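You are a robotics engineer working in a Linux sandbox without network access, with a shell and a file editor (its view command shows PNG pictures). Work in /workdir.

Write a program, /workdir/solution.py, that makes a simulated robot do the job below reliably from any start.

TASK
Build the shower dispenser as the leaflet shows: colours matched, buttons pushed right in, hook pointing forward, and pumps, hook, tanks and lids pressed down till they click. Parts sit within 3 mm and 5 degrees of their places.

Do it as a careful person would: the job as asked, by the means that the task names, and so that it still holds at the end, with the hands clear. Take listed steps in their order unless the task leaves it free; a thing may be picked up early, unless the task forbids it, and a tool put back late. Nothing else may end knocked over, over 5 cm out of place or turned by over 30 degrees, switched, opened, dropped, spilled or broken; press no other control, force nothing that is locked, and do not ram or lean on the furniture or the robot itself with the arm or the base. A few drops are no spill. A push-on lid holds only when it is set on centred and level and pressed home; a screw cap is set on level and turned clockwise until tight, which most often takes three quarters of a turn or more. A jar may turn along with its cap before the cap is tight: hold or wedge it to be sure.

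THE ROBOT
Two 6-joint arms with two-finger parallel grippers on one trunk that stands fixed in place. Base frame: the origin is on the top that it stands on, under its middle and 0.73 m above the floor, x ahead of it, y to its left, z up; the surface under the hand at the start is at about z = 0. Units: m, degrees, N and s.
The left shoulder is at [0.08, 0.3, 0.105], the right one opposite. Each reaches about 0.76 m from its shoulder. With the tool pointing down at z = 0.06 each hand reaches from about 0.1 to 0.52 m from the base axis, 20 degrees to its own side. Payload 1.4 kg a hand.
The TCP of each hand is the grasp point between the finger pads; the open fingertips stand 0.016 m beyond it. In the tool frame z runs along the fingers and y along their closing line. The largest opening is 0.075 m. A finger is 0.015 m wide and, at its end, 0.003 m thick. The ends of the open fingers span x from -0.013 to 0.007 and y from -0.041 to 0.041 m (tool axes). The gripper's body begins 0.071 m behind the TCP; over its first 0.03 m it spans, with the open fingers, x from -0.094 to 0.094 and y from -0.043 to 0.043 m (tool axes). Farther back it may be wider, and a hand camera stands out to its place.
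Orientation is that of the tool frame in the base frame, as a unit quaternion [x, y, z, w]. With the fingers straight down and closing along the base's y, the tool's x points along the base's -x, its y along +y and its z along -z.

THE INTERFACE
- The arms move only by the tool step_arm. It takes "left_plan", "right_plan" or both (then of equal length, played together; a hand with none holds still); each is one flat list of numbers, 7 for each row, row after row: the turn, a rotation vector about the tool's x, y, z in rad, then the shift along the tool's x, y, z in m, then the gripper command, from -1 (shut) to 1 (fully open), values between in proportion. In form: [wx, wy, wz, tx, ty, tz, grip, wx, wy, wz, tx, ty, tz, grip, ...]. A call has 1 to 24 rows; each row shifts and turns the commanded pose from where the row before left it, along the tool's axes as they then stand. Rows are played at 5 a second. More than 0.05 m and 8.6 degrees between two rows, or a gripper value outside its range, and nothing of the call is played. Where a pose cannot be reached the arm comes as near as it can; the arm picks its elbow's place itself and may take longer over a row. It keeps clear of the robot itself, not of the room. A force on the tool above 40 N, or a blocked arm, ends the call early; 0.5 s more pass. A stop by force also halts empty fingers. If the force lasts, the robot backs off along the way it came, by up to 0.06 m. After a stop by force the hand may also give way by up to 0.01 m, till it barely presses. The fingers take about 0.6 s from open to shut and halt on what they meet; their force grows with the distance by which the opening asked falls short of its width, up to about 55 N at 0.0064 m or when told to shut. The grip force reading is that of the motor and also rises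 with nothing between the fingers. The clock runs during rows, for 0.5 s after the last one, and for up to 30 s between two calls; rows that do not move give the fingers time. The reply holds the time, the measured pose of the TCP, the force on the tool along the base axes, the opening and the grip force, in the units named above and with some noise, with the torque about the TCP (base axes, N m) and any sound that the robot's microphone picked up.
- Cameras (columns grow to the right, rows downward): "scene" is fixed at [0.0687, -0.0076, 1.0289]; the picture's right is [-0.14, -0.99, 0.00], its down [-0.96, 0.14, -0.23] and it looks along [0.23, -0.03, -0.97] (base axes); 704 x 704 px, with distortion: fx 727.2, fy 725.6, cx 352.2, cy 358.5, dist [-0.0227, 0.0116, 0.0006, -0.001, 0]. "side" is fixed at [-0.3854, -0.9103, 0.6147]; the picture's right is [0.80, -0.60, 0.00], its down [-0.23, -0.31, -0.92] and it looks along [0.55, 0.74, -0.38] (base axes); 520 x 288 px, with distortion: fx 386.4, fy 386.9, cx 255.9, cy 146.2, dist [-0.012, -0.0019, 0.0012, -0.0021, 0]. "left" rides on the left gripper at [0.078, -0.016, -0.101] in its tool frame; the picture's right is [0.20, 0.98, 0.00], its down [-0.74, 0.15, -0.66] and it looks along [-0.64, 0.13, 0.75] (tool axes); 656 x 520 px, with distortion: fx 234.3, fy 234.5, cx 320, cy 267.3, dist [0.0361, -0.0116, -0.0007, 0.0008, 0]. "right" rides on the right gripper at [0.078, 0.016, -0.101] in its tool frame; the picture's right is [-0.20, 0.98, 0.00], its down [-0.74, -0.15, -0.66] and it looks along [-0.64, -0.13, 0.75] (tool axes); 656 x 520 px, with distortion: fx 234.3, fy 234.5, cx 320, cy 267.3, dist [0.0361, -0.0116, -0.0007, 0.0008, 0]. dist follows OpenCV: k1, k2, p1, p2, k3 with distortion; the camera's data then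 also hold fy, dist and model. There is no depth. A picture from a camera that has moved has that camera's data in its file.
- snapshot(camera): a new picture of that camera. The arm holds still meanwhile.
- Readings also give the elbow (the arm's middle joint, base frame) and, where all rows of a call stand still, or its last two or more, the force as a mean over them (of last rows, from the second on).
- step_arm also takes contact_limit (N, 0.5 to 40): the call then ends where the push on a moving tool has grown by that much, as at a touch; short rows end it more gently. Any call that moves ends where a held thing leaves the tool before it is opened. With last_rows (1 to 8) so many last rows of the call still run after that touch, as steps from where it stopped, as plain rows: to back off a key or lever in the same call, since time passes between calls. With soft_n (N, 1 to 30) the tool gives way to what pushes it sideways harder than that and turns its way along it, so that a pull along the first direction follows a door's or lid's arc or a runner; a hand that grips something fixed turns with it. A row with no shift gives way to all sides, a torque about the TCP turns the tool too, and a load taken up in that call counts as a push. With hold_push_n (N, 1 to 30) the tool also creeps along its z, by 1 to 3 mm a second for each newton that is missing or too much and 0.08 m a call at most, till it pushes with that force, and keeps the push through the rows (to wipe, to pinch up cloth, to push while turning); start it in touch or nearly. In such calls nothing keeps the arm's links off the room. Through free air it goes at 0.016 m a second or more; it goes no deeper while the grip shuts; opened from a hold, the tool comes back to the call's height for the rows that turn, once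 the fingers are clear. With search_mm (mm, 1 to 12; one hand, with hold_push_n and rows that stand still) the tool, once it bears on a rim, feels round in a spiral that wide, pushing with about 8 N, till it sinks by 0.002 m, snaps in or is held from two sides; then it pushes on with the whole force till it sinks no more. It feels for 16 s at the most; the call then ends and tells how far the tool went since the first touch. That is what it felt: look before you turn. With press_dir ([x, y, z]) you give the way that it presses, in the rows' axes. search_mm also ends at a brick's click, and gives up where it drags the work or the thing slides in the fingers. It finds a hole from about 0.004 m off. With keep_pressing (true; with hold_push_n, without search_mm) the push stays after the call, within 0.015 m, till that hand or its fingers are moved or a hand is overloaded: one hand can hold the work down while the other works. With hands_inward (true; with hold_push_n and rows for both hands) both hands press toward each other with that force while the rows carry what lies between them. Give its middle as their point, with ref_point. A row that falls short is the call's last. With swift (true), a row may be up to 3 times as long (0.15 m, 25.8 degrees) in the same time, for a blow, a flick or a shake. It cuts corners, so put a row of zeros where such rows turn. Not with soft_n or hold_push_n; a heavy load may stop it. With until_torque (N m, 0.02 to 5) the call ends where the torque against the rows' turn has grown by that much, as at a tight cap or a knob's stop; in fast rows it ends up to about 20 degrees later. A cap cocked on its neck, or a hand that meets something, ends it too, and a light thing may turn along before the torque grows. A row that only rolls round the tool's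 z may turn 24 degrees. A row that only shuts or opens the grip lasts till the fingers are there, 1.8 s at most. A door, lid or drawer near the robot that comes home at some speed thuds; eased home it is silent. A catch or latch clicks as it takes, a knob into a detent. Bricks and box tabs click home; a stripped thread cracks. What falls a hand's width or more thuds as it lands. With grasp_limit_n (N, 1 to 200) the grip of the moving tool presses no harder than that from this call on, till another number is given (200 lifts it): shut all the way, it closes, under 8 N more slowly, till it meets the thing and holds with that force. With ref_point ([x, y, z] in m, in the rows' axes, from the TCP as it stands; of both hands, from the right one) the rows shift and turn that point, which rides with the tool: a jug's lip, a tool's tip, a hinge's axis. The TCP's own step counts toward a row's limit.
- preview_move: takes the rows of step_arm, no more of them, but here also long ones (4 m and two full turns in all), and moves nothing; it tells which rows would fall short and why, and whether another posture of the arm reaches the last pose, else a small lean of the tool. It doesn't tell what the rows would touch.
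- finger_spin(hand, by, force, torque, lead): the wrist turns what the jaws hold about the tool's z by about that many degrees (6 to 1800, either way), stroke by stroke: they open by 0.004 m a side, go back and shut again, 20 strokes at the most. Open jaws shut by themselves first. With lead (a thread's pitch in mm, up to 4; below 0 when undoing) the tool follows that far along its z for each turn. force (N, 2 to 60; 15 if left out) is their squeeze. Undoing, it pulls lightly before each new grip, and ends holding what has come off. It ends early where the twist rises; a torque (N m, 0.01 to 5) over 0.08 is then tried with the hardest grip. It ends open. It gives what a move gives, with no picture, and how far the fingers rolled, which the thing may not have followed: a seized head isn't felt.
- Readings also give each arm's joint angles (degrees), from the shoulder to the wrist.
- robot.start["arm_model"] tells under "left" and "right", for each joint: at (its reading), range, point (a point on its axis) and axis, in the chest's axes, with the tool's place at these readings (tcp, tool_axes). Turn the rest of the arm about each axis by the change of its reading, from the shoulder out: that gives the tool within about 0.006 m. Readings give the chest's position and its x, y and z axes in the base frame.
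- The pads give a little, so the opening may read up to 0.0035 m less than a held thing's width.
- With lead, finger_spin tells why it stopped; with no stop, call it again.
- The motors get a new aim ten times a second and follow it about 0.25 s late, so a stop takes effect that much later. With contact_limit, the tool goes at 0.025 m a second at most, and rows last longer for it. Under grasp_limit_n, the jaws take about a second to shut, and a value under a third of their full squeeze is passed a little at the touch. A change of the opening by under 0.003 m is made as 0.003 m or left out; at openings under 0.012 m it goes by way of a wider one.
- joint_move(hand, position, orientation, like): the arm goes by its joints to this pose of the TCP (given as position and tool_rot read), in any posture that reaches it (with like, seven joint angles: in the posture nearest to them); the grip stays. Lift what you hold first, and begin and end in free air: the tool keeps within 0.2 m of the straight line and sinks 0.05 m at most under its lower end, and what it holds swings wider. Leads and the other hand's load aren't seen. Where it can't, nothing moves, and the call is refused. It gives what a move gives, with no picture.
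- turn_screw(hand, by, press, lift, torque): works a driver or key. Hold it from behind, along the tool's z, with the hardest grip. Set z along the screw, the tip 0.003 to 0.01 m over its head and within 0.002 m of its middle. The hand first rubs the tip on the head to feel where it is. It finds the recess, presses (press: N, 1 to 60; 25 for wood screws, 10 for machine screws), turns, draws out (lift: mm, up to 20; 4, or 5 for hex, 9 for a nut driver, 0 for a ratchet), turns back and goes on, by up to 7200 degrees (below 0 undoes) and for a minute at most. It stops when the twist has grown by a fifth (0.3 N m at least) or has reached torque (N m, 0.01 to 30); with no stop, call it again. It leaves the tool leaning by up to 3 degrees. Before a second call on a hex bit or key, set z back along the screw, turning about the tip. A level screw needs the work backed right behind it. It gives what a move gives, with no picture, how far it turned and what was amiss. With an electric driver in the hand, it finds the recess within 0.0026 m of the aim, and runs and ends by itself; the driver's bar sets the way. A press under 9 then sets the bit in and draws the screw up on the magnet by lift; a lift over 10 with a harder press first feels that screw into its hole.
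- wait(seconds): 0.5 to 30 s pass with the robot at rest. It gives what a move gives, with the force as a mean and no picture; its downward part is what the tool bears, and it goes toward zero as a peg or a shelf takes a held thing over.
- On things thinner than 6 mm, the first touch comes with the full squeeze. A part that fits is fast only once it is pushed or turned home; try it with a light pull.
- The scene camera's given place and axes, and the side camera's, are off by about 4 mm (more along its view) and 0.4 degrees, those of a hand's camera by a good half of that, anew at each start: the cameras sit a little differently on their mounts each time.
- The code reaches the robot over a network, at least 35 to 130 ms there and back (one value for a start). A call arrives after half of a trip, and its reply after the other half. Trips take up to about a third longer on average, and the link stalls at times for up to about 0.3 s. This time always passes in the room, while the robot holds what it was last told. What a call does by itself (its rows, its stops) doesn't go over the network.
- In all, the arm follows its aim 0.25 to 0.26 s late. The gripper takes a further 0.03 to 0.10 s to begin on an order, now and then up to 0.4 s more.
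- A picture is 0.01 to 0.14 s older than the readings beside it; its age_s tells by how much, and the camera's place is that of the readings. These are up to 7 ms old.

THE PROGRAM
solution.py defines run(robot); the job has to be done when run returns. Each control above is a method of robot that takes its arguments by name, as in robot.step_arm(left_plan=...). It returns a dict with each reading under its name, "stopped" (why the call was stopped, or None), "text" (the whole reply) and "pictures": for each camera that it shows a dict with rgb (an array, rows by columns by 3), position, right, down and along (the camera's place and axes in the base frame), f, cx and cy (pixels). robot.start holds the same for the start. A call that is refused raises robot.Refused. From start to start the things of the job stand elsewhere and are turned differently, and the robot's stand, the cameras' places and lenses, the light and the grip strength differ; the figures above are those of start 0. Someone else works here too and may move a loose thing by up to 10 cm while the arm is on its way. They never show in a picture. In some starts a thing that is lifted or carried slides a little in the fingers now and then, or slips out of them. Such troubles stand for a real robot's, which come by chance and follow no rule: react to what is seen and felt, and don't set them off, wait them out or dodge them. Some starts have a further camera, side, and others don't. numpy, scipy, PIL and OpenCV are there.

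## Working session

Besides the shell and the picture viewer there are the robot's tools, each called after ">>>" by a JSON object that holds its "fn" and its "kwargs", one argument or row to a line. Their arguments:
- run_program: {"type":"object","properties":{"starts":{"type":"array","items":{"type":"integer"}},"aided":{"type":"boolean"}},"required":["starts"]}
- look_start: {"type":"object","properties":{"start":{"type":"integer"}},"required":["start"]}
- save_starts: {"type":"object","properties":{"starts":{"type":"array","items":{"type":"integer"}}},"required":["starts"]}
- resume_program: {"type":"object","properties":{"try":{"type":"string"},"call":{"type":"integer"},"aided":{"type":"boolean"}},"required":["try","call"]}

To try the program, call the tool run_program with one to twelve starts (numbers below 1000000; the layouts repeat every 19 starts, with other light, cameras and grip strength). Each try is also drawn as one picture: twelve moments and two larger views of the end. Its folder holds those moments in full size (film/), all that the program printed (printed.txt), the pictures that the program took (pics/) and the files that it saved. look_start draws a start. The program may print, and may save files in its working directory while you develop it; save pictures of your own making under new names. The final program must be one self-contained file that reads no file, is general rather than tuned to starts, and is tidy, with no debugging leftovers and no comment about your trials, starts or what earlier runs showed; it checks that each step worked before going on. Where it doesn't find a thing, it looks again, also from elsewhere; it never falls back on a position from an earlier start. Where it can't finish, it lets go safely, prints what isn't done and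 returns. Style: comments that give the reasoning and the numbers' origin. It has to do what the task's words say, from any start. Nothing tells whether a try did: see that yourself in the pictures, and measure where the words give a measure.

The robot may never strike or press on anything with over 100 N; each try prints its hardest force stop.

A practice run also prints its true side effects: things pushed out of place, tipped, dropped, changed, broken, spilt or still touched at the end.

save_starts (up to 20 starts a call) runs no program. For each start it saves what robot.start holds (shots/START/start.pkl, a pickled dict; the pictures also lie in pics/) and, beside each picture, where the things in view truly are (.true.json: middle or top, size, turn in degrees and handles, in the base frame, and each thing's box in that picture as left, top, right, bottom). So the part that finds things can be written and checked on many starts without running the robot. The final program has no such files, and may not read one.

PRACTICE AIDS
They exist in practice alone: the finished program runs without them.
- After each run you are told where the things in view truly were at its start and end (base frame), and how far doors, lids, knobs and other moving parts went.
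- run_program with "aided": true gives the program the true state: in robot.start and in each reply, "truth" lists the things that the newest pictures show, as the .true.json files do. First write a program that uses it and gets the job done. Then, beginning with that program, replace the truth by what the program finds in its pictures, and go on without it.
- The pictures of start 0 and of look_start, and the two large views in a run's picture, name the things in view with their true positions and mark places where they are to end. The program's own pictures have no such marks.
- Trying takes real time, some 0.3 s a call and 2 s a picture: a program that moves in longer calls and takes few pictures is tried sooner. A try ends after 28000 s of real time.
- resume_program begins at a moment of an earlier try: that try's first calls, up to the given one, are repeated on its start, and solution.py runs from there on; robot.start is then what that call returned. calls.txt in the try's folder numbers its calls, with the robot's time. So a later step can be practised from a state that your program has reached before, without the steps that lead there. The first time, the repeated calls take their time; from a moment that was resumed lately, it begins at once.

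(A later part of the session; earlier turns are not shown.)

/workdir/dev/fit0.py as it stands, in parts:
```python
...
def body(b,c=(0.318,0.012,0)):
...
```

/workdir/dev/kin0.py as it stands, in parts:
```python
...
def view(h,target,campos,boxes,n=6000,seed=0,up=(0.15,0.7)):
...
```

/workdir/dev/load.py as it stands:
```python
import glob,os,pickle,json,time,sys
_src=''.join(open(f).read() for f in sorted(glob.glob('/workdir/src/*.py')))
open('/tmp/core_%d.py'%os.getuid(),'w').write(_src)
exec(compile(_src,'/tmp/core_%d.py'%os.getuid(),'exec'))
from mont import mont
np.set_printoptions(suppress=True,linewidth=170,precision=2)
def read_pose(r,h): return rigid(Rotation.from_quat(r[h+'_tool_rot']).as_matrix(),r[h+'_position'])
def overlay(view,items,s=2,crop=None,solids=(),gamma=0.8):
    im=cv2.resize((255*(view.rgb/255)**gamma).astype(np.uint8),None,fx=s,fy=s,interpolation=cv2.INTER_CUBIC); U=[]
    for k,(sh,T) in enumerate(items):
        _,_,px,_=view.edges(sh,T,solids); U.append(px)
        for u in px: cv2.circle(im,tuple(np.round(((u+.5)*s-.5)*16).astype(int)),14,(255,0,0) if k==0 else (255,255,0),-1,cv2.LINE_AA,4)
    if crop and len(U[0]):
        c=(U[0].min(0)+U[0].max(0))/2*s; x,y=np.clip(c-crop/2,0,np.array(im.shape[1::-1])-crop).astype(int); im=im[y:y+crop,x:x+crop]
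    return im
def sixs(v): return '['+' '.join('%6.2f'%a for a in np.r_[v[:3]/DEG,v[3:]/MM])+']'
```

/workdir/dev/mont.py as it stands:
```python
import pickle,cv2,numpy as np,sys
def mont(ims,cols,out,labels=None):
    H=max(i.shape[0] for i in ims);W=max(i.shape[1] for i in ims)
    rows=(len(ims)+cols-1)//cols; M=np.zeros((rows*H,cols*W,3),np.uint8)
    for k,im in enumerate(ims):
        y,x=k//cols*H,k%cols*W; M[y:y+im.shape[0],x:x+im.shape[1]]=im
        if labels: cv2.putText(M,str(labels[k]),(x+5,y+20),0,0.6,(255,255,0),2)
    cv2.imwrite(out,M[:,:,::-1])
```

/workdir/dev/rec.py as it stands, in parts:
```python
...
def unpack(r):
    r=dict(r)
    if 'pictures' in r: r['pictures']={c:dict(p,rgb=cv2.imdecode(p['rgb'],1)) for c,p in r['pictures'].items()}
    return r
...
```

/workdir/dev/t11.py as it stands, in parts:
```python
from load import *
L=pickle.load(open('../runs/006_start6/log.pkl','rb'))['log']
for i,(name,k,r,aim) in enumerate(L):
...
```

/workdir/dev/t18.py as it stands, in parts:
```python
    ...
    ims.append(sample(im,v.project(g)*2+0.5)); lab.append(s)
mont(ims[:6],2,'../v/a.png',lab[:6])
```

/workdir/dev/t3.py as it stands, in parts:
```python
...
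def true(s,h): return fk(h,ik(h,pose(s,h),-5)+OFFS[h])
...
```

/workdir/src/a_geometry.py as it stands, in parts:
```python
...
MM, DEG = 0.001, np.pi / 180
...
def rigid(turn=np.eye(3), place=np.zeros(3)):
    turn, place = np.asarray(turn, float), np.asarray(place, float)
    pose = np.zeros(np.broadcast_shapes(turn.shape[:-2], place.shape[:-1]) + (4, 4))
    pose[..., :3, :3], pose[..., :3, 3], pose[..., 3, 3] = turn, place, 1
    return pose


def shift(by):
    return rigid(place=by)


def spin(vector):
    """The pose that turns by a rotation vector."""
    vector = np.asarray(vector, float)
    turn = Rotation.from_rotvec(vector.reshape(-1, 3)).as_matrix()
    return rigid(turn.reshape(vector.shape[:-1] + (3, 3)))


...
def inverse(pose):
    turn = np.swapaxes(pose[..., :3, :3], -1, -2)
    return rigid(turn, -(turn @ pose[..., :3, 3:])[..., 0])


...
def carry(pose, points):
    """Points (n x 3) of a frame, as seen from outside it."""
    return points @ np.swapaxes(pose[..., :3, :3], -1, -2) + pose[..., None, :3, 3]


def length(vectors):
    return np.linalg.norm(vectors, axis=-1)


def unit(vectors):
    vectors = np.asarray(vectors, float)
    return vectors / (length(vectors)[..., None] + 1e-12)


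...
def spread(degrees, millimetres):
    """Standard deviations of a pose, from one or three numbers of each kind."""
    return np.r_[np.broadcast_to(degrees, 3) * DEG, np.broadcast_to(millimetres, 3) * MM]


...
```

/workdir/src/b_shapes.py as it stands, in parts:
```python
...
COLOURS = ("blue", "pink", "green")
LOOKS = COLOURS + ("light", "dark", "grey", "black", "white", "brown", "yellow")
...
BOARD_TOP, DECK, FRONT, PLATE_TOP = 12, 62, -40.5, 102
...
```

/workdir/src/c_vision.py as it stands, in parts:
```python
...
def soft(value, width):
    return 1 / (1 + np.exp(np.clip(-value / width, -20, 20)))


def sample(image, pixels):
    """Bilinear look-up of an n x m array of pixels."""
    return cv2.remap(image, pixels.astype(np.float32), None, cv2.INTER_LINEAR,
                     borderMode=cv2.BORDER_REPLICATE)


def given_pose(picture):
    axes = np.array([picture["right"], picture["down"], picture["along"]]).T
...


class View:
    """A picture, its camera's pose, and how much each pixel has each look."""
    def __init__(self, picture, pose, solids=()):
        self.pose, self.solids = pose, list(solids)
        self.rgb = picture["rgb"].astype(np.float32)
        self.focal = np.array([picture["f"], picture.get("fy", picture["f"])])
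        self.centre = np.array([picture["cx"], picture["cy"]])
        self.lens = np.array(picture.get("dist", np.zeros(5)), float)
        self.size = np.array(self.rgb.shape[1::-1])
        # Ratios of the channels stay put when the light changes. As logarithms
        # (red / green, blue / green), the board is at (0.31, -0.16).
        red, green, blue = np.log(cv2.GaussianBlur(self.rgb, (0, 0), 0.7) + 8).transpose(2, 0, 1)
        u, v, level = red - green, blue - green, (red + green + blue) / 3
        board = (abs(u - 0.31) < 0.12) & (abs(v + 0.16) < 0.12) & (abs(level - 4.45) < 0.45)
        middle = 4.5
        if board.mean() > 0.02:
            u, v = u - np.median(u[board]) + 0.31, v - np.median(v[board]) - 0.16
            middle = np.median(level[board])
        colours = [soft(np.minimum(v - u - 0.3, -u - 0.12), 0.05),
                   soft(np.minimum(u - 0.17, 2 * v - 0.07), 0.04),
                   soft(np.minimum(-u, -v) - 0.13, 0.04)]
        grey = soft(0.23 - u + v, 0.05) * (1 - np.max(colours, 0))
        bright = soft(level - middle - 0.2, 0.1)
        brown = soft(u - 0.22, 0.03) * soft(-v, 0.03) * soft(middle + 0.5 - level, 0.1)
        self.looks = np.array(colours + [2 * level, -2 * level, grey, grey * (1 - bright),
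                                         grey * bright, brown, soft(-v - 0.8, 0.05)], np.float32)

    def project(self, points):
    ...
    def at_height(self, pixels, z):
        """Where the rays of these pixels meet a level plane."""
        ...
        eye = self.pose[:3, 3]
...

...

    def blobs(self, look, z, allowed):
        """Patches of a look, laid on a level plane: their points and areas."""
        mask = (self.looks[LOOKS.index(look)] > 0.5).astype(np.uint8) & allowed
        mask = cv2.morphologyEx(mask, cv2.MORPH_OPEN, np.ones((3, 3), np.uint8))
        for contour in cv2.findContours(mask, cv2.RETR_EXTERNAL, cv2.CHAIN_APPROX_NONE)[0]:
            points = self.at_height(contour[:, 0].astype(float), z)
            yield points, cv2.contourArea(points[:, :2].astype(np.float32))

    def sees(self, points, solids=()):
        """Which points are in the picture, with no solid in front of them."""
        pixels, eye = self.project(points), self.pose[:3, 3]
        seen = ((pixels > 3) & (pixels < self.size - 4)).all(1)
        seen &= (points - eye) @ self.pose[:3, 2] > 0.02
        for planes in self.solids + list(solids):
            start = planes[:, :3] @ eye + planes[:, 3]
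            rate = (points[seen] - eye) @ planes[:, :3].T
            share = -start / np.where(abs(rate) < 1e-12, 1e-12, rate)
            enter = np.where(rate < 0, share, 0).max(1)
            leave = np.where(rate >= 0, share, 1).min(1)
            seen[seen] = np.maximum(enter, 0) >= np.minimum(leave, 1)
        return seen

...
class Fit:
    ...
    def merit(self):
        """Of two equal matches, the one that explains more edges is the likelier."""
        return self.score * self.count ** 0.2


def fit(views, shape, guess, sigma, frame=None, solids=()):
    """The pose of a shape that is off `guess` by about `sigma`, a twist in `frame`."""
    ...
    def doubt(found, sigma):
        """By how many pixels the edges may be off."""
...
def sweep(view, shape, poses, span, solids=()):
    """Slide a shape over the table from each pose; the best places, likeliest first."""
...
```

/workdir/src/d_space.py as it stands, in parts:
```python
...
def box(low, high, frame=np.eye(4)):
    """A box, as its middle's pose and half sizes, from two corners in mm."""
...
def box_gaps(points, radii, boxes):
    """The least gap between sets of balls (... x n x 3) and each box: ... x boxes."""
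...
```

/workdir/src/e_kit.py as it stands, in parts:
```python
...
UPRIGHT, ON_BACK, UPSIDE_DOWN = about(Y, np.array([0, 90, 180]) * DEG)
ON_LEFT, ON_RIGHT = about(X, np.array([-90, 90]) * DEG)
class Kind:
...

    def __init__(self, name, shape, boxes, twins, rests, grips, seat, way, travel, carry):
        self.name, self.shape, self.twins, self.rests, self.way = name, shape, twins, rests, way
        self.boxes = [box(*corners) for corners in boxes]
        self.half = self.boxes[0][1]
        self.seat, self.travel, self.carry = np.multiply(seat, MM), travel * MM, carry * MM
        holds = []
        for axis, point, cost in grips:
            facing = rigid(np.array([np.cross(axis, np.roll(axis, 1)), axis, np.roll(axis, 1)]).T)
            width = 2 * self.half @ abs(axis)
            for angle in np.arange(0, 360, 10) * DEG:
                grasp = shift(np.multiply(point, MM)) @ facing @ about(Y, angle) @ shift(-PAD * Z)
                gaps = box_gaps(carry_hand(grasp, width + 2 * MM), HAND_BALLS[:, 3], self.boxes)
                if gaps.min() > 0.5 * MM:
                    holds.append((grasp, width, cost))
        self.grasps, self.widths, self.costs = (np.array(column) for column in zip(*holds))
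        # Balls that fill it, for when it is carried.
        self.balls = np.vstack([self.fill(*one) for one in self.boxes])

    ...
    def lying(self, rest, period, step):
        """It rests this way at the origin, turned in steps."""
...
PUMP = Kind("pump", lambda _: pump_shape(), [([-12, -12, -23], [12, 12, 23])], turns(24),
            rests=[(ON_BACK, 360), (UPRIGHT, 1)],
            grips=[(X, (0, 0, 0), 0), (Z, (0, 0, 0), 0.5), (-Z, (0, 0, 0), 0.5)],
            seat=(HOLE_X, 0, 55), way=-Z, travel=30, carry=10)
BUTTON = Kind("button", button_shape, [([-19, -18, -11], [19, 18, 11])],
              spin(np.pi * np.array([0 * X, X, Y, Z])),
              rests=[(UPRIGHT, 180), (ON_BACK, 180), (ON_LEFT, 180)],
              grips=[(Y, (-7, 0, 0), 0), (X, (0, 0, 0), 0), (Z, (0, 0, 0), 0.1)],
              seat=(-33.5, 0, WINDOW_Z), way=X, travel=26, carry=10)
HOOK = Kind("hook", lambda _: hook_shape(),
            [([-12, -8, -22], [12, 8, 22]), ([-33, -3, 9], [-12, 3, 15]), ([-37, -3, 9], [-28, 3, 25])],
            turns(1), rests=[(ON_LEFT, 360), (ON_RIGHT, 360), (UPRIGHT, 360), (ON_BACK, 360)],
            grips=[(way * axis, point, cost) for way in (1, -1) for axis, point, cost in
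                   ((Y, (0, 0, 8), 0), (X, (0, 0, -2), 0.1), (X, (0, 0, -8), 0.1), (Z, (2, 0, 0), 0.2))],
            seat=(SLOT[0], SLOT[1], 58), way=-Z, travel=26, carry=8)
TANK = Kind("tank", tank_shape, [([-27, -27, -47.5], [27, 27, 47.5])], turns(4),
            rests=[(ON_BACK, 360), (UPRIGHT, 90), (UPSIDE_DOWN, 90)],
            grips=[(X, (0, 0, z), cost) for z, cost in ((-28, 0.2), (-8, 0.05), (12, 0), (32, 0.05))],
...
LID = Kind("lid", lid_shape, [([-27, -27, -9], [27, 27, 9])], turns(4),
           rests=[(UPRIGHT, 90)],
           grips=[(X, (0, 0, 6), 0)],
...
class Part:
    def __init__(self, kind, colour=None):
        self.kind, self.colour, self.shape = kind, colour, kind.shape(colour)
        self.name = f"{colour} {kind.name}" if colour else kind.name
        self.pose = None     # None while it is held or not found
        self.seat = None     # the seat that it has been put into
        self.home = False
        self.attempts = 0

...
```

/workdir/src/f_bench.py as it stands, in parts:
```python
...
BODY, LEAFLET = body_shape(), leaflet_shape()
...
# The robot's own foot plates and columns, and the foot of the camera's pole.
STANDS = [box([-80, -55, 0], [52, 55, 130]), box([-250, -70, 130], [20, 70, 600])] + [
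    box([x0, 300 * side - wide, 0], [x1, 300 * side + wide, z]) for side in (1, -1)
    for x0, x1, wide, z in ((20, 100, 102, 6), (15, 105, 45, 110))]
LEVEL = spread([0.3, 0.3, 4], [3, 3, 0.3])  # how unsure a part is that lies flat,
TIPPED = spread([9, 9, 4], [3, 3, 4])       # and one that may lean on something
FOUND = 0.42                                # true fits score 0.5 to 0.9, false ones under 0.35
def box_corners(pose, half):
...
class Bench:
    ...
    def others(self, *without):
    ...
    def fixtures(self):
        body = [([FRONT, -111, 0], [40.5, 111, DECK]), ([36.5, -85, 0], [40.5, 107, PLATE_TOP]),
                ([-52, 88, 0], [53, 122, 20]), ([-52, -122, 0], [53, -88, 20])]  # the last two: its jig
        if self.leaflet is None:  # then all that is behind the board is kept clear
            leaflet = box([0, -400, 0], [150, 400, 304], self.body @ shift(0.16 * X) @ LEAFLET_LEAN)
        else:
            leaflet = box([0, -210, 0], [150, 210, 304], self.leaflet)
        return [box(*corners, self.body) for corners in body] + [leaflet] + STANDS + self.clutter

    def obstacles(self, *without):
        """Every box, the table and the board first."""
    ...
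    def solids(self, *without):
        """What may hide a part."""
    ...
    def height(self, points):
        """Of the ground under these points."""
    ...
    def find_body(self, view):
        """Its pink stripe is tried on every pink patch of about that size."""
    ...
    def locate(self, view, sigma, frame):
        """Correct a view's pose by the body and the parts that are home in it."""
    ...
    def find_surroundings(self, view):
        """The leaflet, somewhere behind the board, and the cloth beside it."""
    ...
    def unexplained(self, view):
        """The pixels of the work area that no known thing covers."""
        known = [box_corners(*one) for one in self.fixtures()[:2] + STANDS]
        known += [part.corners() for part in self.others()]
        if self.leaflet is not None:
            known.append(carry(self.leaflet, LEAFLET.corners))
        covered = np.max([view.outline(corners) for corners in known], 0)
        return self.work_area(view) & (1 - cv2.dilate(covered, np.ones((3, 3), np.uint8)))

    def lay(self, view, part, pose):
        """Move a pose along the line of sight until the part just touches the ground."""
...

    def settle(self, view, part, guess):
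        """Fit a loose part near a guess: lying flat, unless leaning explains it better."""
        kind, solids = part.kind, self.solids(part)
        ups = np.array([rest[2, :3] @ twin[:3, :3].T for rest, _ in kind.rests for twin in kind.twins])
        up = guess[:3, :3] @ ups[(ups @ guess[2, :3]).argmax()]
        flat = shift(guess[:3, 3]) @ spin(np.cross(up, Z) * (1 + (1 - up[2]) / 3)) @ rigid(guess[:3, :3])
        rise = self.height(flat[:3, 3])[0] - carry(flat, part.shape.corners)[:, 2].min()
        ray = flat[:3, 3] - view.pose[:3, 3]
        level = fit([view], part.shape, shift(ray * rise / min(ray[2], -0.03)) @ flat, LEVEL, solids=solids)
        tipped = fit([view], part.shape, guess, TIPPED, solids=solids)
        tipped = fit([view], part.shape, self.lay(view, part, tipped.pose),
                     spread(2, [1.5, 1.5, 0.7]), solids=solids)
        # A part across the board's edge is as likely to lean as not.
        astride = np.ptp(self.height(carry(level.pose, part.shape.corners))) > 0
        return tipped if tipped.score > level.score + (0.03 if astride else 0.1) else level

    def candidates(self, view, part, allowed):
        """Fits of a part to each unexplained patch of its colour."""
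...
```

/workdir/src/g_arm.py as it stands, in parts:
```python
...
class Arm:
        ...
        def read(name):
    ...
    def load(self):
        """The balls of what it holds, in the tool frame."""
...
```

View /workdir/runs/007_start19/film.png

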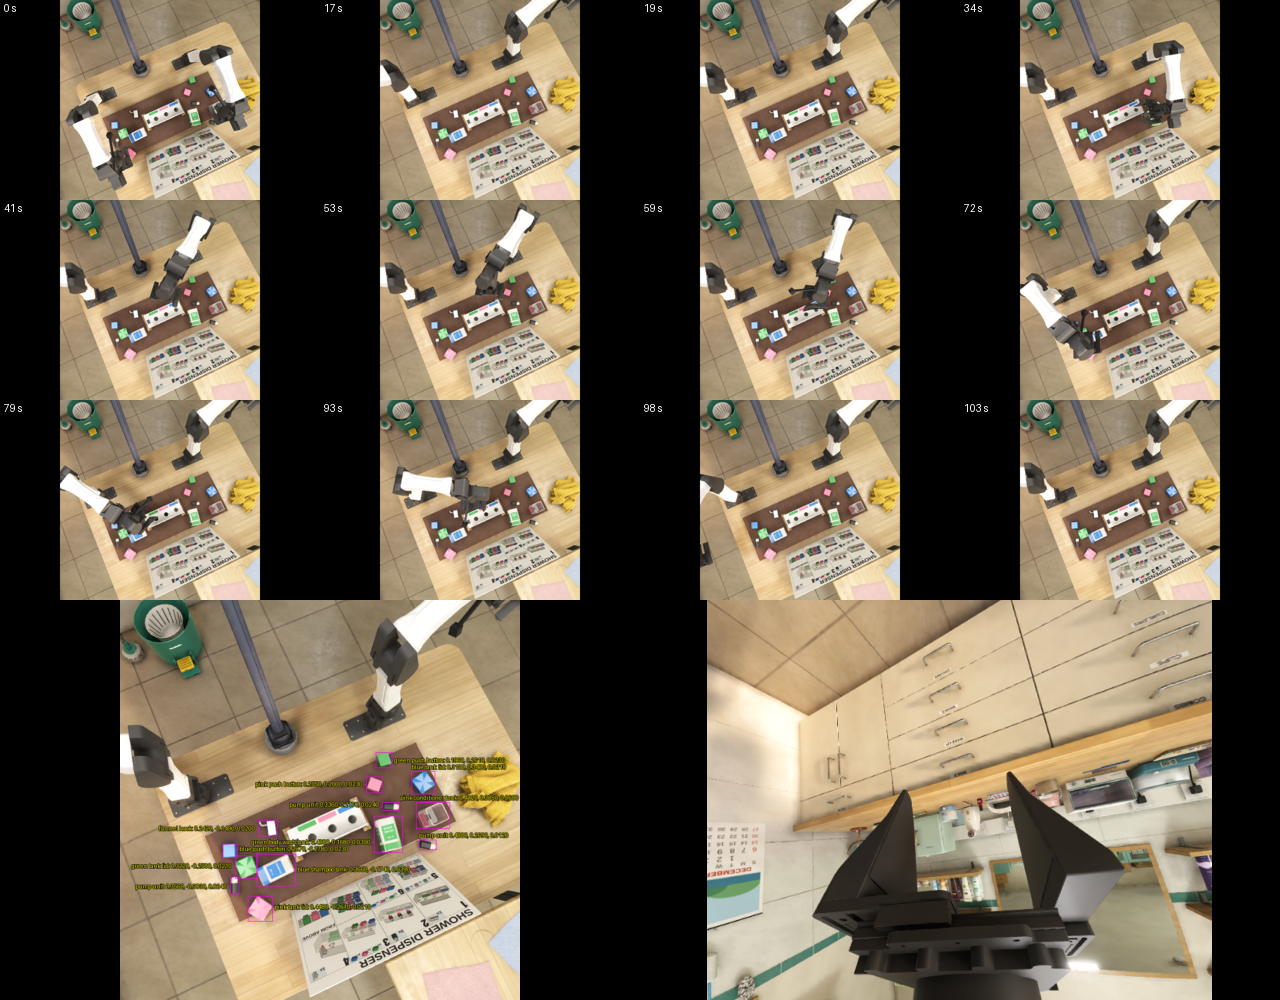

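```bash
cd /workdir/dev; cat > det.py <<'E'
from load import *
import rec
def truthname(p): return {'pump':'pump unit','hook':'flannel hook'}.get(p.kind.name)
def match(p,T):
    return [t for t in T if (t['name']==truthname(p)) or (p.colour and t['name'].startswith(p.colour) and t['name'].endswith(p.kind.name))]
def centre(p,pose=None):
    pose=p.pose if pose is None else pose
    return carry(pose,np.array([[-0.0125,0,0.0015]]))[0] if p.kind is HOOK else pose[:3,3]
def scene_pic(a):
    if '006_' in a: return [p for p in pickle.load(open(a+'/log.pkl','rb'))['pics'] if p['cam']=='scene'][0]['pic'],int(a.split('start')[1])%19
    if '/' in a:
        f=open(a+'/log.pkl','rb')
        while True:
            n,k,r=pickle.load(f)
            if n=='snapshot' and k['camera']=='scene': return rec.unpack(r)['pictures']['scene'],int(a.split('start')[1])%19
    return pickle.load(open(f'../shots/{a}/start.pkl','rb'))['pictures']['scene'],int(a)
def setup(a):
    pic,s=scene_pic(a); T=json.load(open(f'../shots/{s}/pics/000_scene.true.json'))['things']
    v=View(pic,given_pose(pic)); b=Bench()
    assert b.find_body(v)
    b.body=shift(np.array([t for t in T if t['name']=='dispenser body'][0]['centre'])*[1,1,0])
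    f=b.locate(v,spread(0.5,[8,8,8]),v.pose); v.pose=b.body@inverse(f.pose)@v.pose
    b.find_surroundings(v); return v,b,T,s
def topdown(v,b,w=1000):
    im=overlay(v,[(BODY,b.body)]+([(LEAFLET,b.leaflet)] if b.leaflet is not None else [])+[(p.shape,p.pose) for p in b.others()],2)
    g=np.stack(np.meshgrid(np.linspace(0.6,0.05,int(w*.55)),np.linspace(0.5,-0.5,w),indexing='ij'),-1)+[0,b.body[1,3]]; g=np.concatenate([g,np.full(g.shape[:2]+(1,),0.012)],-1)
    return sample(im,v.project(g)*2+0.5)
E
cat > t20.py <<'E'
from det import *
ims=[]
for a,name in (('../runs/006_start1','green tank'),('../runs/006_start14','hook'),('../runs/006_start1','blue button'),('../runs/006_start6','green button')):
    v,b,T,s=setup(a); p=[p for p in b.parts if p.name==name][0]; t=match(p,T)[0]; print(name,t)
    c=np.array(t['centre']); F=[]
    for rest,period in p.kind.rests:
        for P in p.kind.lying(rest,period,10):
            P=shift([c[0],c[1],0.012])@P; P=shift((c-centre(p,P))*[1,1,0])@P
            f=fit([v],p.shape,P,LEVEL,solids=b.solids(p)); F.append(f)
    F.sort(key=lambda f:-f.merit)
    for f in F[:4]: print('  %.2f %d %.2f'%(f.score,f.count,f.merit),f.pose[2,:3],(centre(p,f.pose)-c)*1000)
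    C=b.candidates(v,p,b.unexplained(v))
    for f in C[:4]: print('  cand %.2f %d %.2f'%(f.score,f.count,f.merit),f.pose[2,:3],(centre(p,f.pose)-c)*1000)
    ims+=[overlay(v,[(p.shape,f.pose)],4,crop=400) for f in (F[0],C[0])]
    u=v.project(c).astype(int); L=v.looks[LOOKS.index(p.colour or 'grey')][u[1]-50:u[1]+50,u[0]-50:u[0]+50]; ims.append(cv2.resize(np.dstack([L*255]*3).astype(np.uint8),(400,400)))
mont(ims,3,'../v/a.png')
E
python3 t20.py
```

```text
green tank {'name': 'green body wash tank', 'centre': [0.393, 0.173, 0.039], 'size': [0.054, 0.054, 0.095], 'yaw': 174.0, 'tilt': 90, 'foot_top_z': [0.012, 0.066], 'box': [301, 522, 365, 565]}
  0.67 162 1.84 [-1. -0. -0.] [-1.02  0.21 -0.07]
  0.66 162 1.82 [-1. -0. -0.] [-1.03  0.32 -0.06]
  0.66 162 1.82 [-1. -0. -0.] [-1.05  0.21 -0.06]
  0.66 162 1.81 [-1. -0. -0.] [-1.01  0.32 -0.05]
  cand 0.66 162 1.81 [-1. -0. -0.] [-1.04  0.26 -0.06]
  cand 0.65 162 1.81 [-1. -0. -0.] [-1.03  0.25 -0.06]
  cand 0.60 100 1.50 [0.01 0.   1.  ] [-20.52   1.5   20.51]
  cand 0.60 100 1.50 [-0.01  0.   -1.  ] [-20.52   1.5   20.51]
hook {'name': 'flannel hook', 'centre': [0.178, -0.09, 0.02], 'size': [0.016, 0.049, 0.047], 'yaw': 141.0, 'tilt': 90, 'foot_top_z': [0.012, 0.028], 'box': [426, 354, 463, 382]}
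  0.72 94 1.79 [ 0. -1. -0.] [ 0.83 -0.51  0.  ]
  0.72 94 1.77 [-0. -1. -0.] [ 0.79 -0.47  0.  ]
  0.71 94 1.77 [-0. -1.  0.] [ 0.76 -0.51 -0.  ]
  0.71 94 1.76 [-0. -1.  0.] [ 0.72 -0.53 -0.  ]
  cand 0.60 73 1.41 [-1. -0.  0.] [232.7  357.29  16.51]
  cand 0.71 25 1.35 [ 0. -1.  0.] [153.59 215.87  -0.  ]
  cand 0.71 25 1.35 [ 0.  1. -0.] [151.93 213.37  -0.  ]
  cand 0.57 70 1.32 [-1.  0.  0.] [232.38 355.53  16.51]
blue button {'name': 'blue push button', 'centre': [0.226, -0.324, 0.023], 'size': [0.036, 0.038, 0.022], 'yaw': -95.0, 'tilt': 0, 'foot_top_z': [0.012, 0.034], 'box': [365, 230, 388, 254]}
  0.60 64 1.37 [-0. -0.  1.] [ 0.67  0.1  -0.02]
  0.58 64 1.34 [-0.  0.  1.] [-0.11 -0.77 -0.01]
  0.57 64 1.32 [0. 0. 1.] [-0.09  0.24 -0.01]
  0.56 64 1.29 [-0.  0.  1.] [-0.02 -0.88 -0.01]
  cand 0.57 64 1.31 [0. 0. 1.] [-0.17  0.2  -0.02]
  cand 0.57 64 1.31 [-0. -0.  1.] [ 0.82  0.09 -0.02]
  cand 0.56 64 1.28 [-0.  0.  1.] [199.4  112.84  -0.01]
  cand 0.55 64 1.27 [-1.  0.  0.] [1.42 6.72 7.99]
green button {'name': 'green push button', 'centre': [0.163, 0.308, 0.023], 'size': [0.036, 0.038, 0.022], 'yaw': -176.0, 'tilt': 0, 'foot_top_z': [0.012, 0.034], 'box': [197, 211, 229, 245]}
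  0.86 64 1.98 [ 0. -0.  1.] [ 0.72 -0.21 -0.01]
  0.85 64 1.95 [-0. -0.  1.] [ 0.65 -0.13 -0.01]
  0.84 64 1.93 [ 0. -0.  1.] [ 0.72 -0.35 -0.01]
  0.84 64 1.92 [ 0. -0.  1.] [ 0.68 -0.39 -0.01]
  cand 0.85 64 1.94 [ 0. -0.  1.] [ 0.74 -0.18 -0.03]
  cand 0.84 64 1.93 [ 0. -0.  1.] [ 0.73 -0.38 -0.03]
  cand 0.64 64 1.47 [ 0. -1. -0.] [211.74 -87.98   6.98]
  cand 0.63 64 1.44 [ 0. -1. -0.] [211.72 -88.01   6.99]
```

View /workdir/v/a.png

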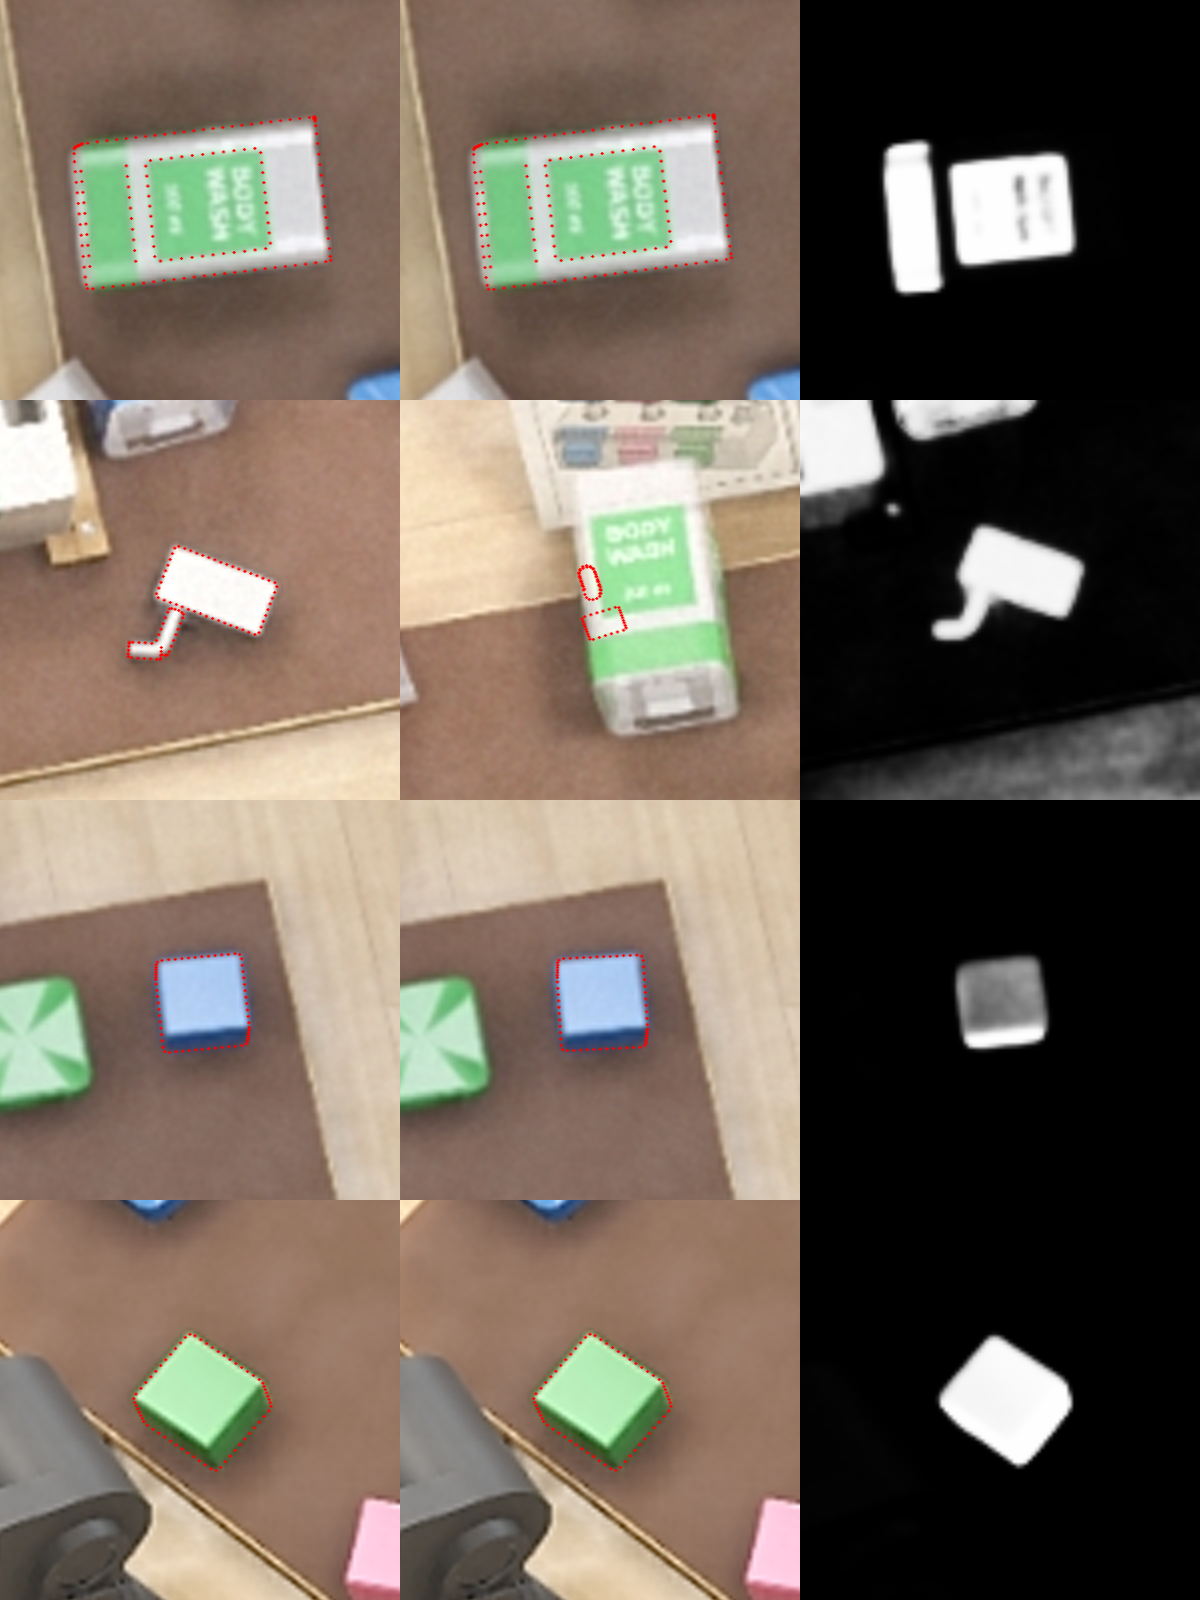

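```bash
cd /workdir/dev; cat > t21.py <<'E'
from det import *
import matplotlib
E
cat > t21.py <<'E'
from det import *
S={}
srcs=[str(i) for i in range(19)]+['../runs/006_start1','../runs/006_start6','../runs/006_start14','../runs/007_start19','../runs/007_start21']
for a in srcs:
    pic,s=scene_pic(a); T=json.load(open(f'../shots/{s}/pics/000_scene.true.json'))['things']
    v=View(pic,given_pose(pic)); b=Bench()
    if not b.find_body(v): print(a,'nobody'); continue
    b.body=shift(np.array([t for t in T if t['name']=='dispenser body'][0]['centre'])*[1,1,0])
    f=b.locate(v,spread(0.5,[8,8,8]),v.pose); v.pose=b.body@inverse(f.pose)@v.pose
    red,green,blue=np.log(cv2.GaussianBlur(v.rgb,(0,0),0.7)+8).transpose(2,0,1); u,w,level=red-green,blue-green,(red+green+blue)/3
    board=(abs(u-0.31)<0.12)&(abs(w+0.16)<0.12)&(abs(level-4.45)<0.45); u0,w0,l0=np.median(u[board]),np.median(w[board]),np.median(level[board])
    def put(n,P):
        x,y=np.rint(v.project(np.array(P))).astype(int)
        if 0<=x<v.size[0] and 0<=y<v.size[1]: S.setdefault(n,[]).append((u[y,x]-u0+.31,w[y,x]-w0-.16,level[y,x]-l0))
    for t in T:
        n=t['name']; c=np.array(t['centre'])
        if 'button' in n or 'lid' in n:
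            for d in ([.008,.003],[-.008,0],[0,.008]): put(n.split()[0],[c[0]+d[0],c[1]+d[1],t['foot_top_z'][1]])
        if 'hook' in n: put('hook',c+[0,0,0.005])
        if 'shirt' in n: put('shirt',c); put('shirt',c-[0,0.04,0])
    B=b.body[:3,3]
    put('deck',B+[0.01,0.045,0.062]); put('table',[0.12,-0.1,0]);put('table',[0.12,0.1,0]); put('table',B+[0.16,0,0]); put('board',B+[-0.1,0,0.012])
    S.setdefault('norm',[]).append((u0,w0,l0))
for n,L in S.items():
    L=np.array(L)
    if n in COLOURS: L=L[{'blue':L[:,1]-L[:,0],'pink':L[:,0]+L[:,1],'green':-L[:,0]-L[:,1]}[n]>0.15]
    L=np.c_[L,L[:,1]-L[:,0]]
    print(n,len(L)); print(np.percentile(L,[0,5,50,95,100],axis=0).T)
E
python3 t21.py
```

```text
blue 132
[[-0.67 -0.62 -0.34 -0.11 -0.07]
 [ 0.14  0.16  0.31  0.47  0.54]
 [-0.32  0.16  0.6   0.86  0.95]
 [ 0.21  0.27  0.66  1.08  1.2 ]]
pink 138
[[ 0.2   0.27  0.44  0.65  0.7 ]
 [-0.01  0.13  0.19  0.25  0.27]
 [-0.48  0.56  0.74  0.87  0.92]
 [-0.46 -0.39 -0.26 -0.13 -0.09]]
green 135
[[-0.67 -0.63 -0.46 -0.14 -0.09]
 [-0.62 -0.58 -0.42 -0.15 -0.11]
 [-0.01  0.32  0.5   0.87  0.91]
 [-0.05 -0.02  0.04  0.06  0.08]]
hook 24
[[ 0.02  0.03  0.09  0.18  0.21]
 [-0.12 -0.09 -0.02  0.02  0.03]
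 [-0.58 -0.42  0.39  0.89  0.93]
 [-0.28 -0.27 -0.11 -0.02 -0.01]]
deck 24
[[ 0.03  0.04  0.05  0.06  0.08]
 [-0.03 -0.03 -0.01  0.    0.02]
 [ 0.78  0.79  0.9   1.    1.03]
 [-0.1  -0.09 -0.07 -0.04 -0.01]]
table 72
[[ 0.09  0.13  0.17  0.23  0.23]
 [-0.31 -0.3  -0.24 -0.16 -0.11]
 [ 0.11  0.3   0.66  0.84  0.91]
 [-0.54 -0.52 -0.41 -0.28 -0.2 ]]
board 24
[[ 0.29  0.3   0.31  0.32  0.32]
 [-0.18 -0.17 -0.15 -0.13 -0.13]
 [-0.07 -0.06  0.02  0.13  0.14]
 [-0.5  -0.48 -0.46 -0.45 -0.44]]
norm 24
[[ 0.24  0.25  0.29  0.31  0.34]
 [-0.23 -0.23 -0.18 -0.14 -0.13]
 [ 4.21  4.37  4.5   4.67  4.73]
 [-0.54 -0.54 -0.47 -0.39 -0.39]]
shirt 12
[[ 0.    0.03  0.13  0.3   0.31]
 [-1.17 -1.07 -0.42  0.04  0.07]
 [-0.29 -0.25  0.43  1.1   1.17]
 [-1.46 -1.37 -0.55  0.01  0.07]]
```

```bash
cd /workdir; python3 - <<'E'
p='src/c_vision.py'; s=open(p).read()
s=s.replace('''        colours = [soft(np.minimum(v - u - 0.3, -u - 0.12), 0.05),
                   soft(np.minimum(u - 0.17, 2 * v - 0.07), 0.04),
                   soft(np.minimum(-u, -v) - 0.13, 0.04)]''','''        # The limits lie between white (0.05, 0) and each colour with the lamp's glare on it.
        colours = [soft(np.minimum(v - u - 0.16, -u - 0.03), 0.04),
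                   soft(np.minimum(u - 0.15, 2 * v - 0.07), 0.035),
                   soft(np.minimum(-u, -v) - 0.06, 0.035)]''')
a=s.index('    def blobs'); b=s.index('    def sees')
s=s[:a]+'''    def blobs(self, look, z, allowed, least=0.5):
        """Patches of a look, laid on a level plane: their points and areas."""
        mask = (self.looks[LOOKS.index(look)] > least).astype(np.uint8) & allowed
        mask = cv2.morphologyEx(mask, cv2.MORPH_OPEN, np.ones((3, 3), np.uint8))
        for contour in cv2.findContours(mask, cv2.RETR_LIST, cv2.CHAIN_APPROX_NONE)[0]:
            if cv2.contourArea(contour, oriented=True) < 0:  # the others are holes
                points = self.at_height(contour[:, 0].astype(float), z)
                yield points, cv2.contourArea(points[:, :2].astype(np.float32))

'''+s[b:]
s=s.replace('''        """Of two equal matches, the one that explains more edges is the likelier."""
        return self.score * self.count ** 0.2''','''        """The edges explained, beyond the 0.3 of them that chance may give."""
        return (self.score - 0.3) * self.count''')
open(p,'w').write(s)
p='src/f_bench.py'; s=open(p).read()
a=s.index('    def settle')
s=s[:a]+'''    def level(self, view, part, guess):
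        """The pose nearest to a guess in which a part lies flat, along the line of sight."""
        kind = part.kind
        ups = np.array([rest[2, :3] @ twin[:3, :3].T for rest, _ in kind.rests for twin in kind.twins])
        up = guess[:3, :3] @ ups[(ups @ guess[2, :3]).argmax()]
        righting = spin(unit(np.cross(up, Z)) * np.arccos(min(up[2], 1)))
        flat = shift(guess[:3, 3]) @ righting @ rigid(guess[:3, :3])
        rise = self.height(flat[:3, 3])[0] - carry(flat, part.shape.corners)[:, 2].min()
        ray = flat[:3, 3] - view.pose[:3, 3]
        return shift(ray * rise / min(ray[2], -0.03)) @ flat

    def refit(self, view, part, guess):
        """Fit a loose part near a guess: lying flat, unless leaning explains it better."""
        solids, balls = self.solids(part), part.kind.balls
        flat = fit([view], part.shape, self.level(view, part, guess), LEVEL, solids=solids)
        astride = np.ptp(self.height(carry(flat.pose, part.shape.corners))) > 0
        touching = box_gaps(carry(flat.pose, balls[:, :3]), balls[:, 3], self.obstacles(part)[2:]).min() < 0
        if not astride and not touching:
            return flat
        tipped = fit([view], part.shape, guess, TIPPED, solids=solids)
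        laid = self.lay(view, part, tipped.pose) if astride else tipped.pose
        tipped = fit([view], part.shape, laid, spread(2, [1.5, 1.5, 0.7]), solids=solids)
        # A part across the board's edge is as likely to lean as not.
        return tipped if tipped.score > flat.score + (0.03 if astride else 0.12) else flat

    def candidates(self, view, part, allowed):
        """Fits of a part to the unexplained patches of its colour, likeliest first."""
        kind, solids, fits = part.kind, self.solids(part), []
        look = part.colour or ("black" if kind is PUMP else "grey")
        face = np.prod(np.sort(2 * kind.half)[1:])
        # Pale wood is nearly grey, so patches of the hook must be grey beyond doubt.
        for points, area in view.blobs(look, BOARD_TOP * MM + kind.half.min(), allowed,
                                       0.75 if kind is HOOK else 0.5):
            if not 0.08 < area / face < 6:
                continue
            span = np.minimum(np.ptp(points[:, :2], axis=0) / 3 + kind.half.max() / 2, 0.055)
            under = self.height(points.mean(0))[0]
            for number, (rest, period) in enumerate(kind.rests):
                poses = kind.lying(rest, period, 10)
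                spot = view.at_height(view.project(points.mean(0)), under + poses[0, 2, 3])[0]
                for pose in sweep(view, part.shape, shift([*spot[:2], under]) @ poses, span, solids)[:2]:
                    found = fit([view], part.shape, pose, LEVEL, solids=solids)
                    found.score -= 0.05 * (number >= kind.usual)
                    fits.append(found)
        return sorted(fits, key=lambda one: -one.merit)

    def find_parts(self, view):
        """Look for the parts that have no place. Large ones go first and hide their pixels."""
        tried = {}
        for part in sorted(self.parts, key=lambda part: -part.kind.half.prod()):
            if part.pose is not None or part.held:
                continue
            allowed = self.unexplained(view)
            if part.name not in tried:
                tried[part.name] = self.candidates(view, part, allowed)
            fits = [one for one in tried[part.name] if one.count > 12
                    and sample(allowed, view.project(one.pose[None, None, :3, 3])).all()]
            fits = [self.refit(view, part, one.pose) for one in fits[:3] if one.merit >= 0.7 * fits[0].merit]
            best = max(fits, key=lambda one: one.merit, default=None)
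            if best is not None and best.score > FOUND:
                part.pose = best.pose
            part.debug = [round(one.score, 2) for one in fits]
'''
s=s.replace('[box_corners(*one) for one in self.fixtures()[:2] + STANDS]','[box_corners(*one) for one in self.fixtures()[:2] + STANDS]')
open(p,'w').write(s)
p='src/e_kit.py'; s=open(p).read()
s=s.replace('twins, rests, grips, seat, way, travel, carry):','twins, rests, usual, grips, seat, way, travel, carry):\n        self.usual = usual')
s=s.replace('rests=[(ON_BACK, 360), (UPRIGHT, 1)],','rests=[(ON_BACK, 360), (UPRIGHT, 1)], usual=2,')
s=s.replace('(ON_LEFT, 180)],','(ON_LEFT, 180)], usual=1,').replace('(UPRIGHT, 360), (ON_BACK, 360)],','(UPRIGHT, 360), (ON_BACK, 360)], usual=3,').replace('(UPSIDE_DOWN, 90)],','(UPSIDE_DOWN, 90)], usual=2,').replace('rests=[(UPRIGHT, 90)],','rests=[(UPRIGHT, 90)], usual=1,')
s=s.replace('        self.home = False\n','        self.home = self.held = False\n')
open(p,'w').write(s)
E
cd dev; cat > t18.py <<'E'
from det import *
ims=[];lab=[]
for a in sys.argv[1:]:
    v,b,T,s=setup(a); t2=time.time(); b.find_parts(v); o=[]
    for p in b.parts:
        c=match(p,T)
        if p.pose is None: o.append('%s MISSING%s'%(p.name,p.debug)); continue
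        d=min([(length(centre(p)-t['centre'])*1000,t['tilt'],t['yaw']) for t in c],default=(99,0,0)); tilt=np.arccos(p.pose[2,2].clip(-1,1))/DEG
        if p.kind is BUTTON and abs((np.arctan2(p.pose[1,0],p.pose[0,0])/DEG-d[2])%180-90)>10: o.append(p.name+' yaw90')
        if d[0]>4 or abs(min(tilt,180-tilt)-min(d[1],180-d[1]))>4 or max(p.debug)<0.5: o.append('%s %.0fmm %.0f/%.0f %s'%(p.name,d[0],tilt,d[1],np.array(p.debug)))
    print(a.split('/')[-1],'leaf' if b.leaflet is not None else 'NOLEAF',len(b.clutter),'%.1fs'%(time.time()-t2),'; '.join(o))
    ims.append(topdown(v,b,800)); lab.append(s)
mont(ims[:6],2,'../v/a.png',lab[:6])
E
python3 t18.py ../runs/006_start{1,6,14} ../runs/007_start{19,21}
```

```text
006_start1 leaf 0 6.0s hook MISSING[np.float64(0.41), np.float64(0.41), np.float64(0.49)]; pink tank 5mm 92/90 [0.53 0.52 0.53]
006_start6 leaf 1 10.9s pink button MISSING[]; green button MISSING[]
006_start14 leaf 1 9.0s pump 530mm 0/90 [0.47]; pump MISSING[]; hook MISSING[np.float64(0.26)]; blue button yaw90
007_start19 leaf 1 5.5s pink lid 3mm 13/0 [0.93 0.93]
007_start21 leaf 1 7.0s blue button 10mm 18/32 [0.73 0.58]
```

```bash
cd /workdir/dev; cat > t22.py <<'E'
from det import *
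ims=[]
for a in sys.argv[1:]:
    v,b,T,s=setup(a); al=b.unexplained(v)
    L=v.looks; im=np.dstack([L[1],L[2],L[0]])*255; im[(L[5]>0.75)]=200; im[L[6]>0.5]=(120,120,0); im[al==0]*=0.4
    ims+=[v.rgb.astype(np.uint8),im.astype(np.uint8)]
mont(ims,2,'../v/a.png')
E
python3 t22.py ../runs/006_start{6,14}
```

```text
(no output)
```

View /workdir/v/a.png

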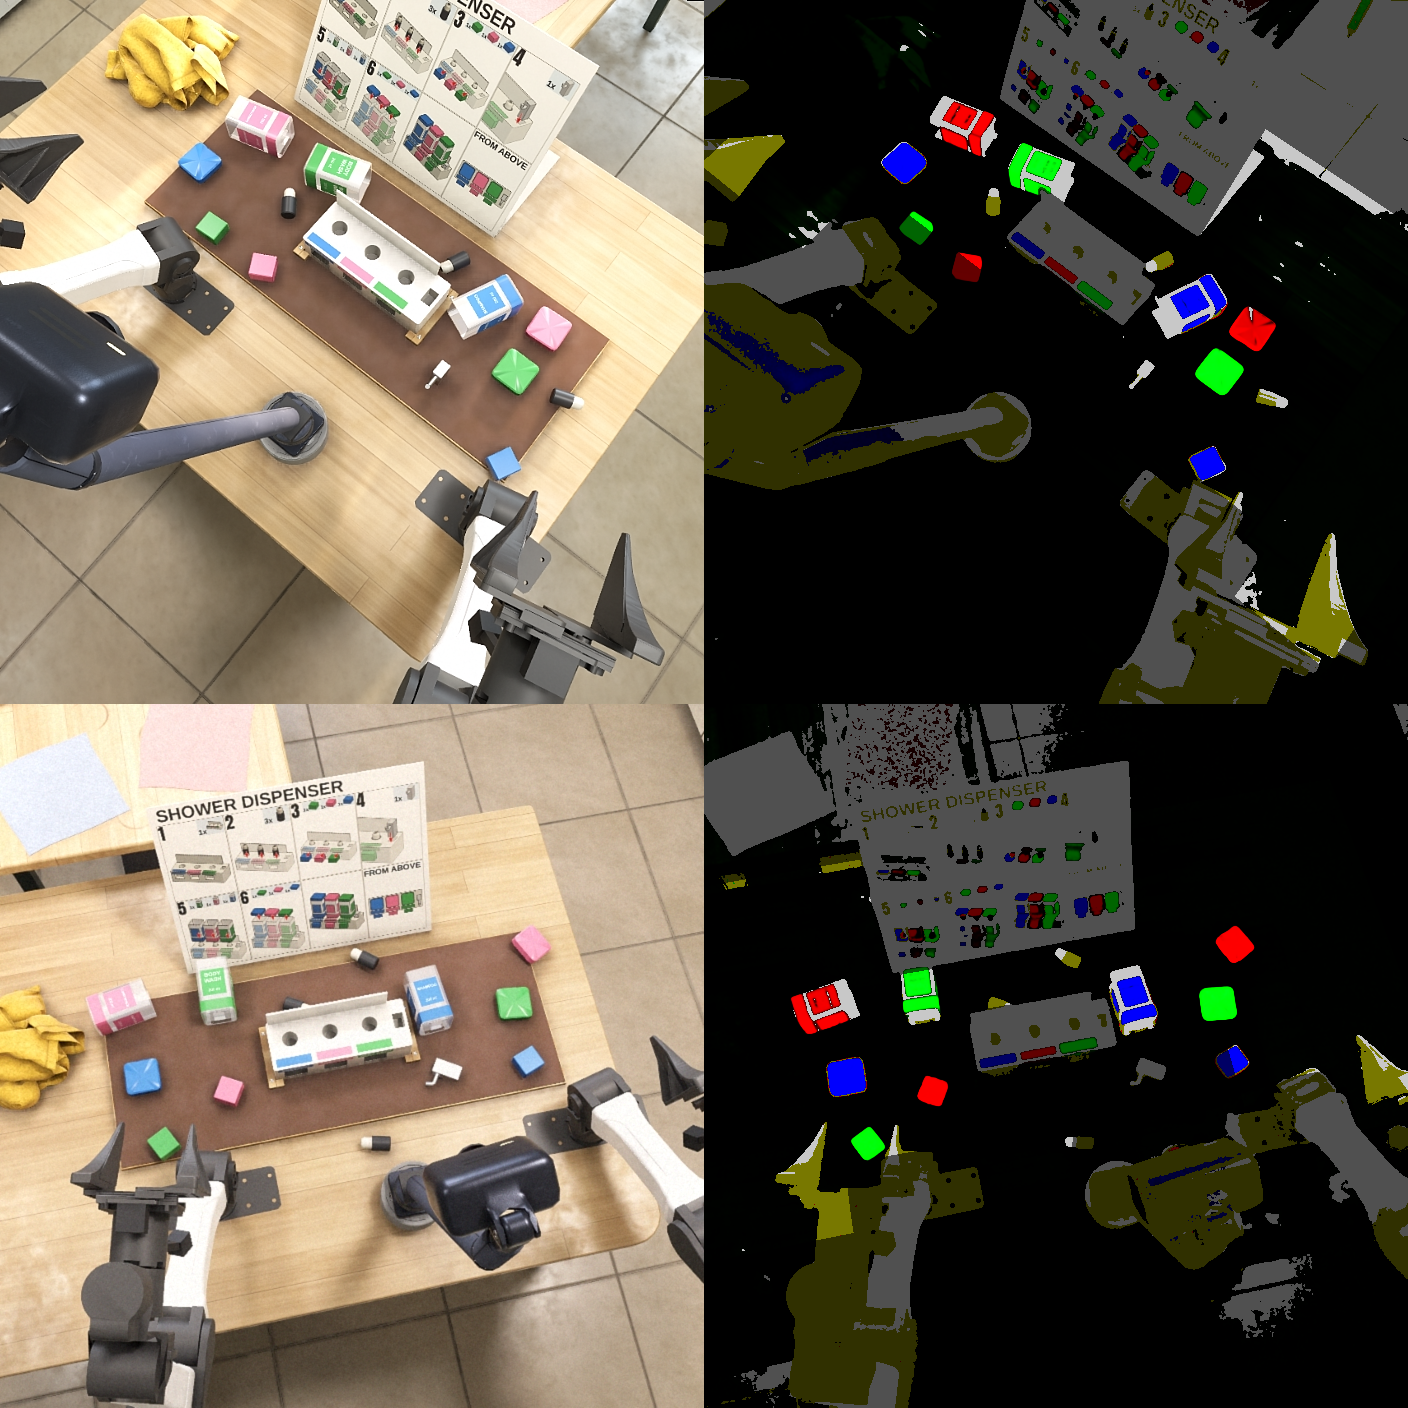

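```bash
cd /workdir; python3 - <<'E'
p='src/f_bench.py'; s=open(p).read()
s=s.replace('''STANDS = [box([-80, -55, 0], [52, 55, 130]), box([-250, -70, 130], [20, 70, 600])] + [''','''POLE = box([-250, -70, 130], [20, 70, 600])
STANDS = [box([-80, -55, 0], [52, 55, 130])] + [''')
s=s.replace("+ [leaflet] + STANDS + self.clutter","+ [leaflet, POLE] + STANDS + self.clutter")
s=s.replace("[box_corners(*one) for one in self.fixtures()[:2] + STANDS]","[box_corners(*one) for one in self.fixtures()[:2] + STANDS[1:]]")
s=s.replace("if best is not None and best.score > FOUND:\n                part.pose","if best is not None and best.score > FOUND and best.merit > 8:\n                part.pose")
open(p,'w').write(s)
E
cd dev; python3 t18.py ../runs/006_start{1,6,14} ../runs/007_start{19,21}
```

```text
006_start1 leaf 0 6.4s hook MISSING[np.float64(0.41), np.float64(0.41), np.float64(0.49)]; pink tank 5mm 92/90 [0.53 0.52 0.53]
006_start6 leaf 1 12.0s 
006_start14 leaf 1 10.3s pump MISSING[np.float64(0.47)]
007_start19 leaf 1 6.0s pink lid 3mm 13/0 [0.93 0.93]
007_start21 leaf 1 7.9s blue button 10mm 18/32 [0.73 0.58]
```

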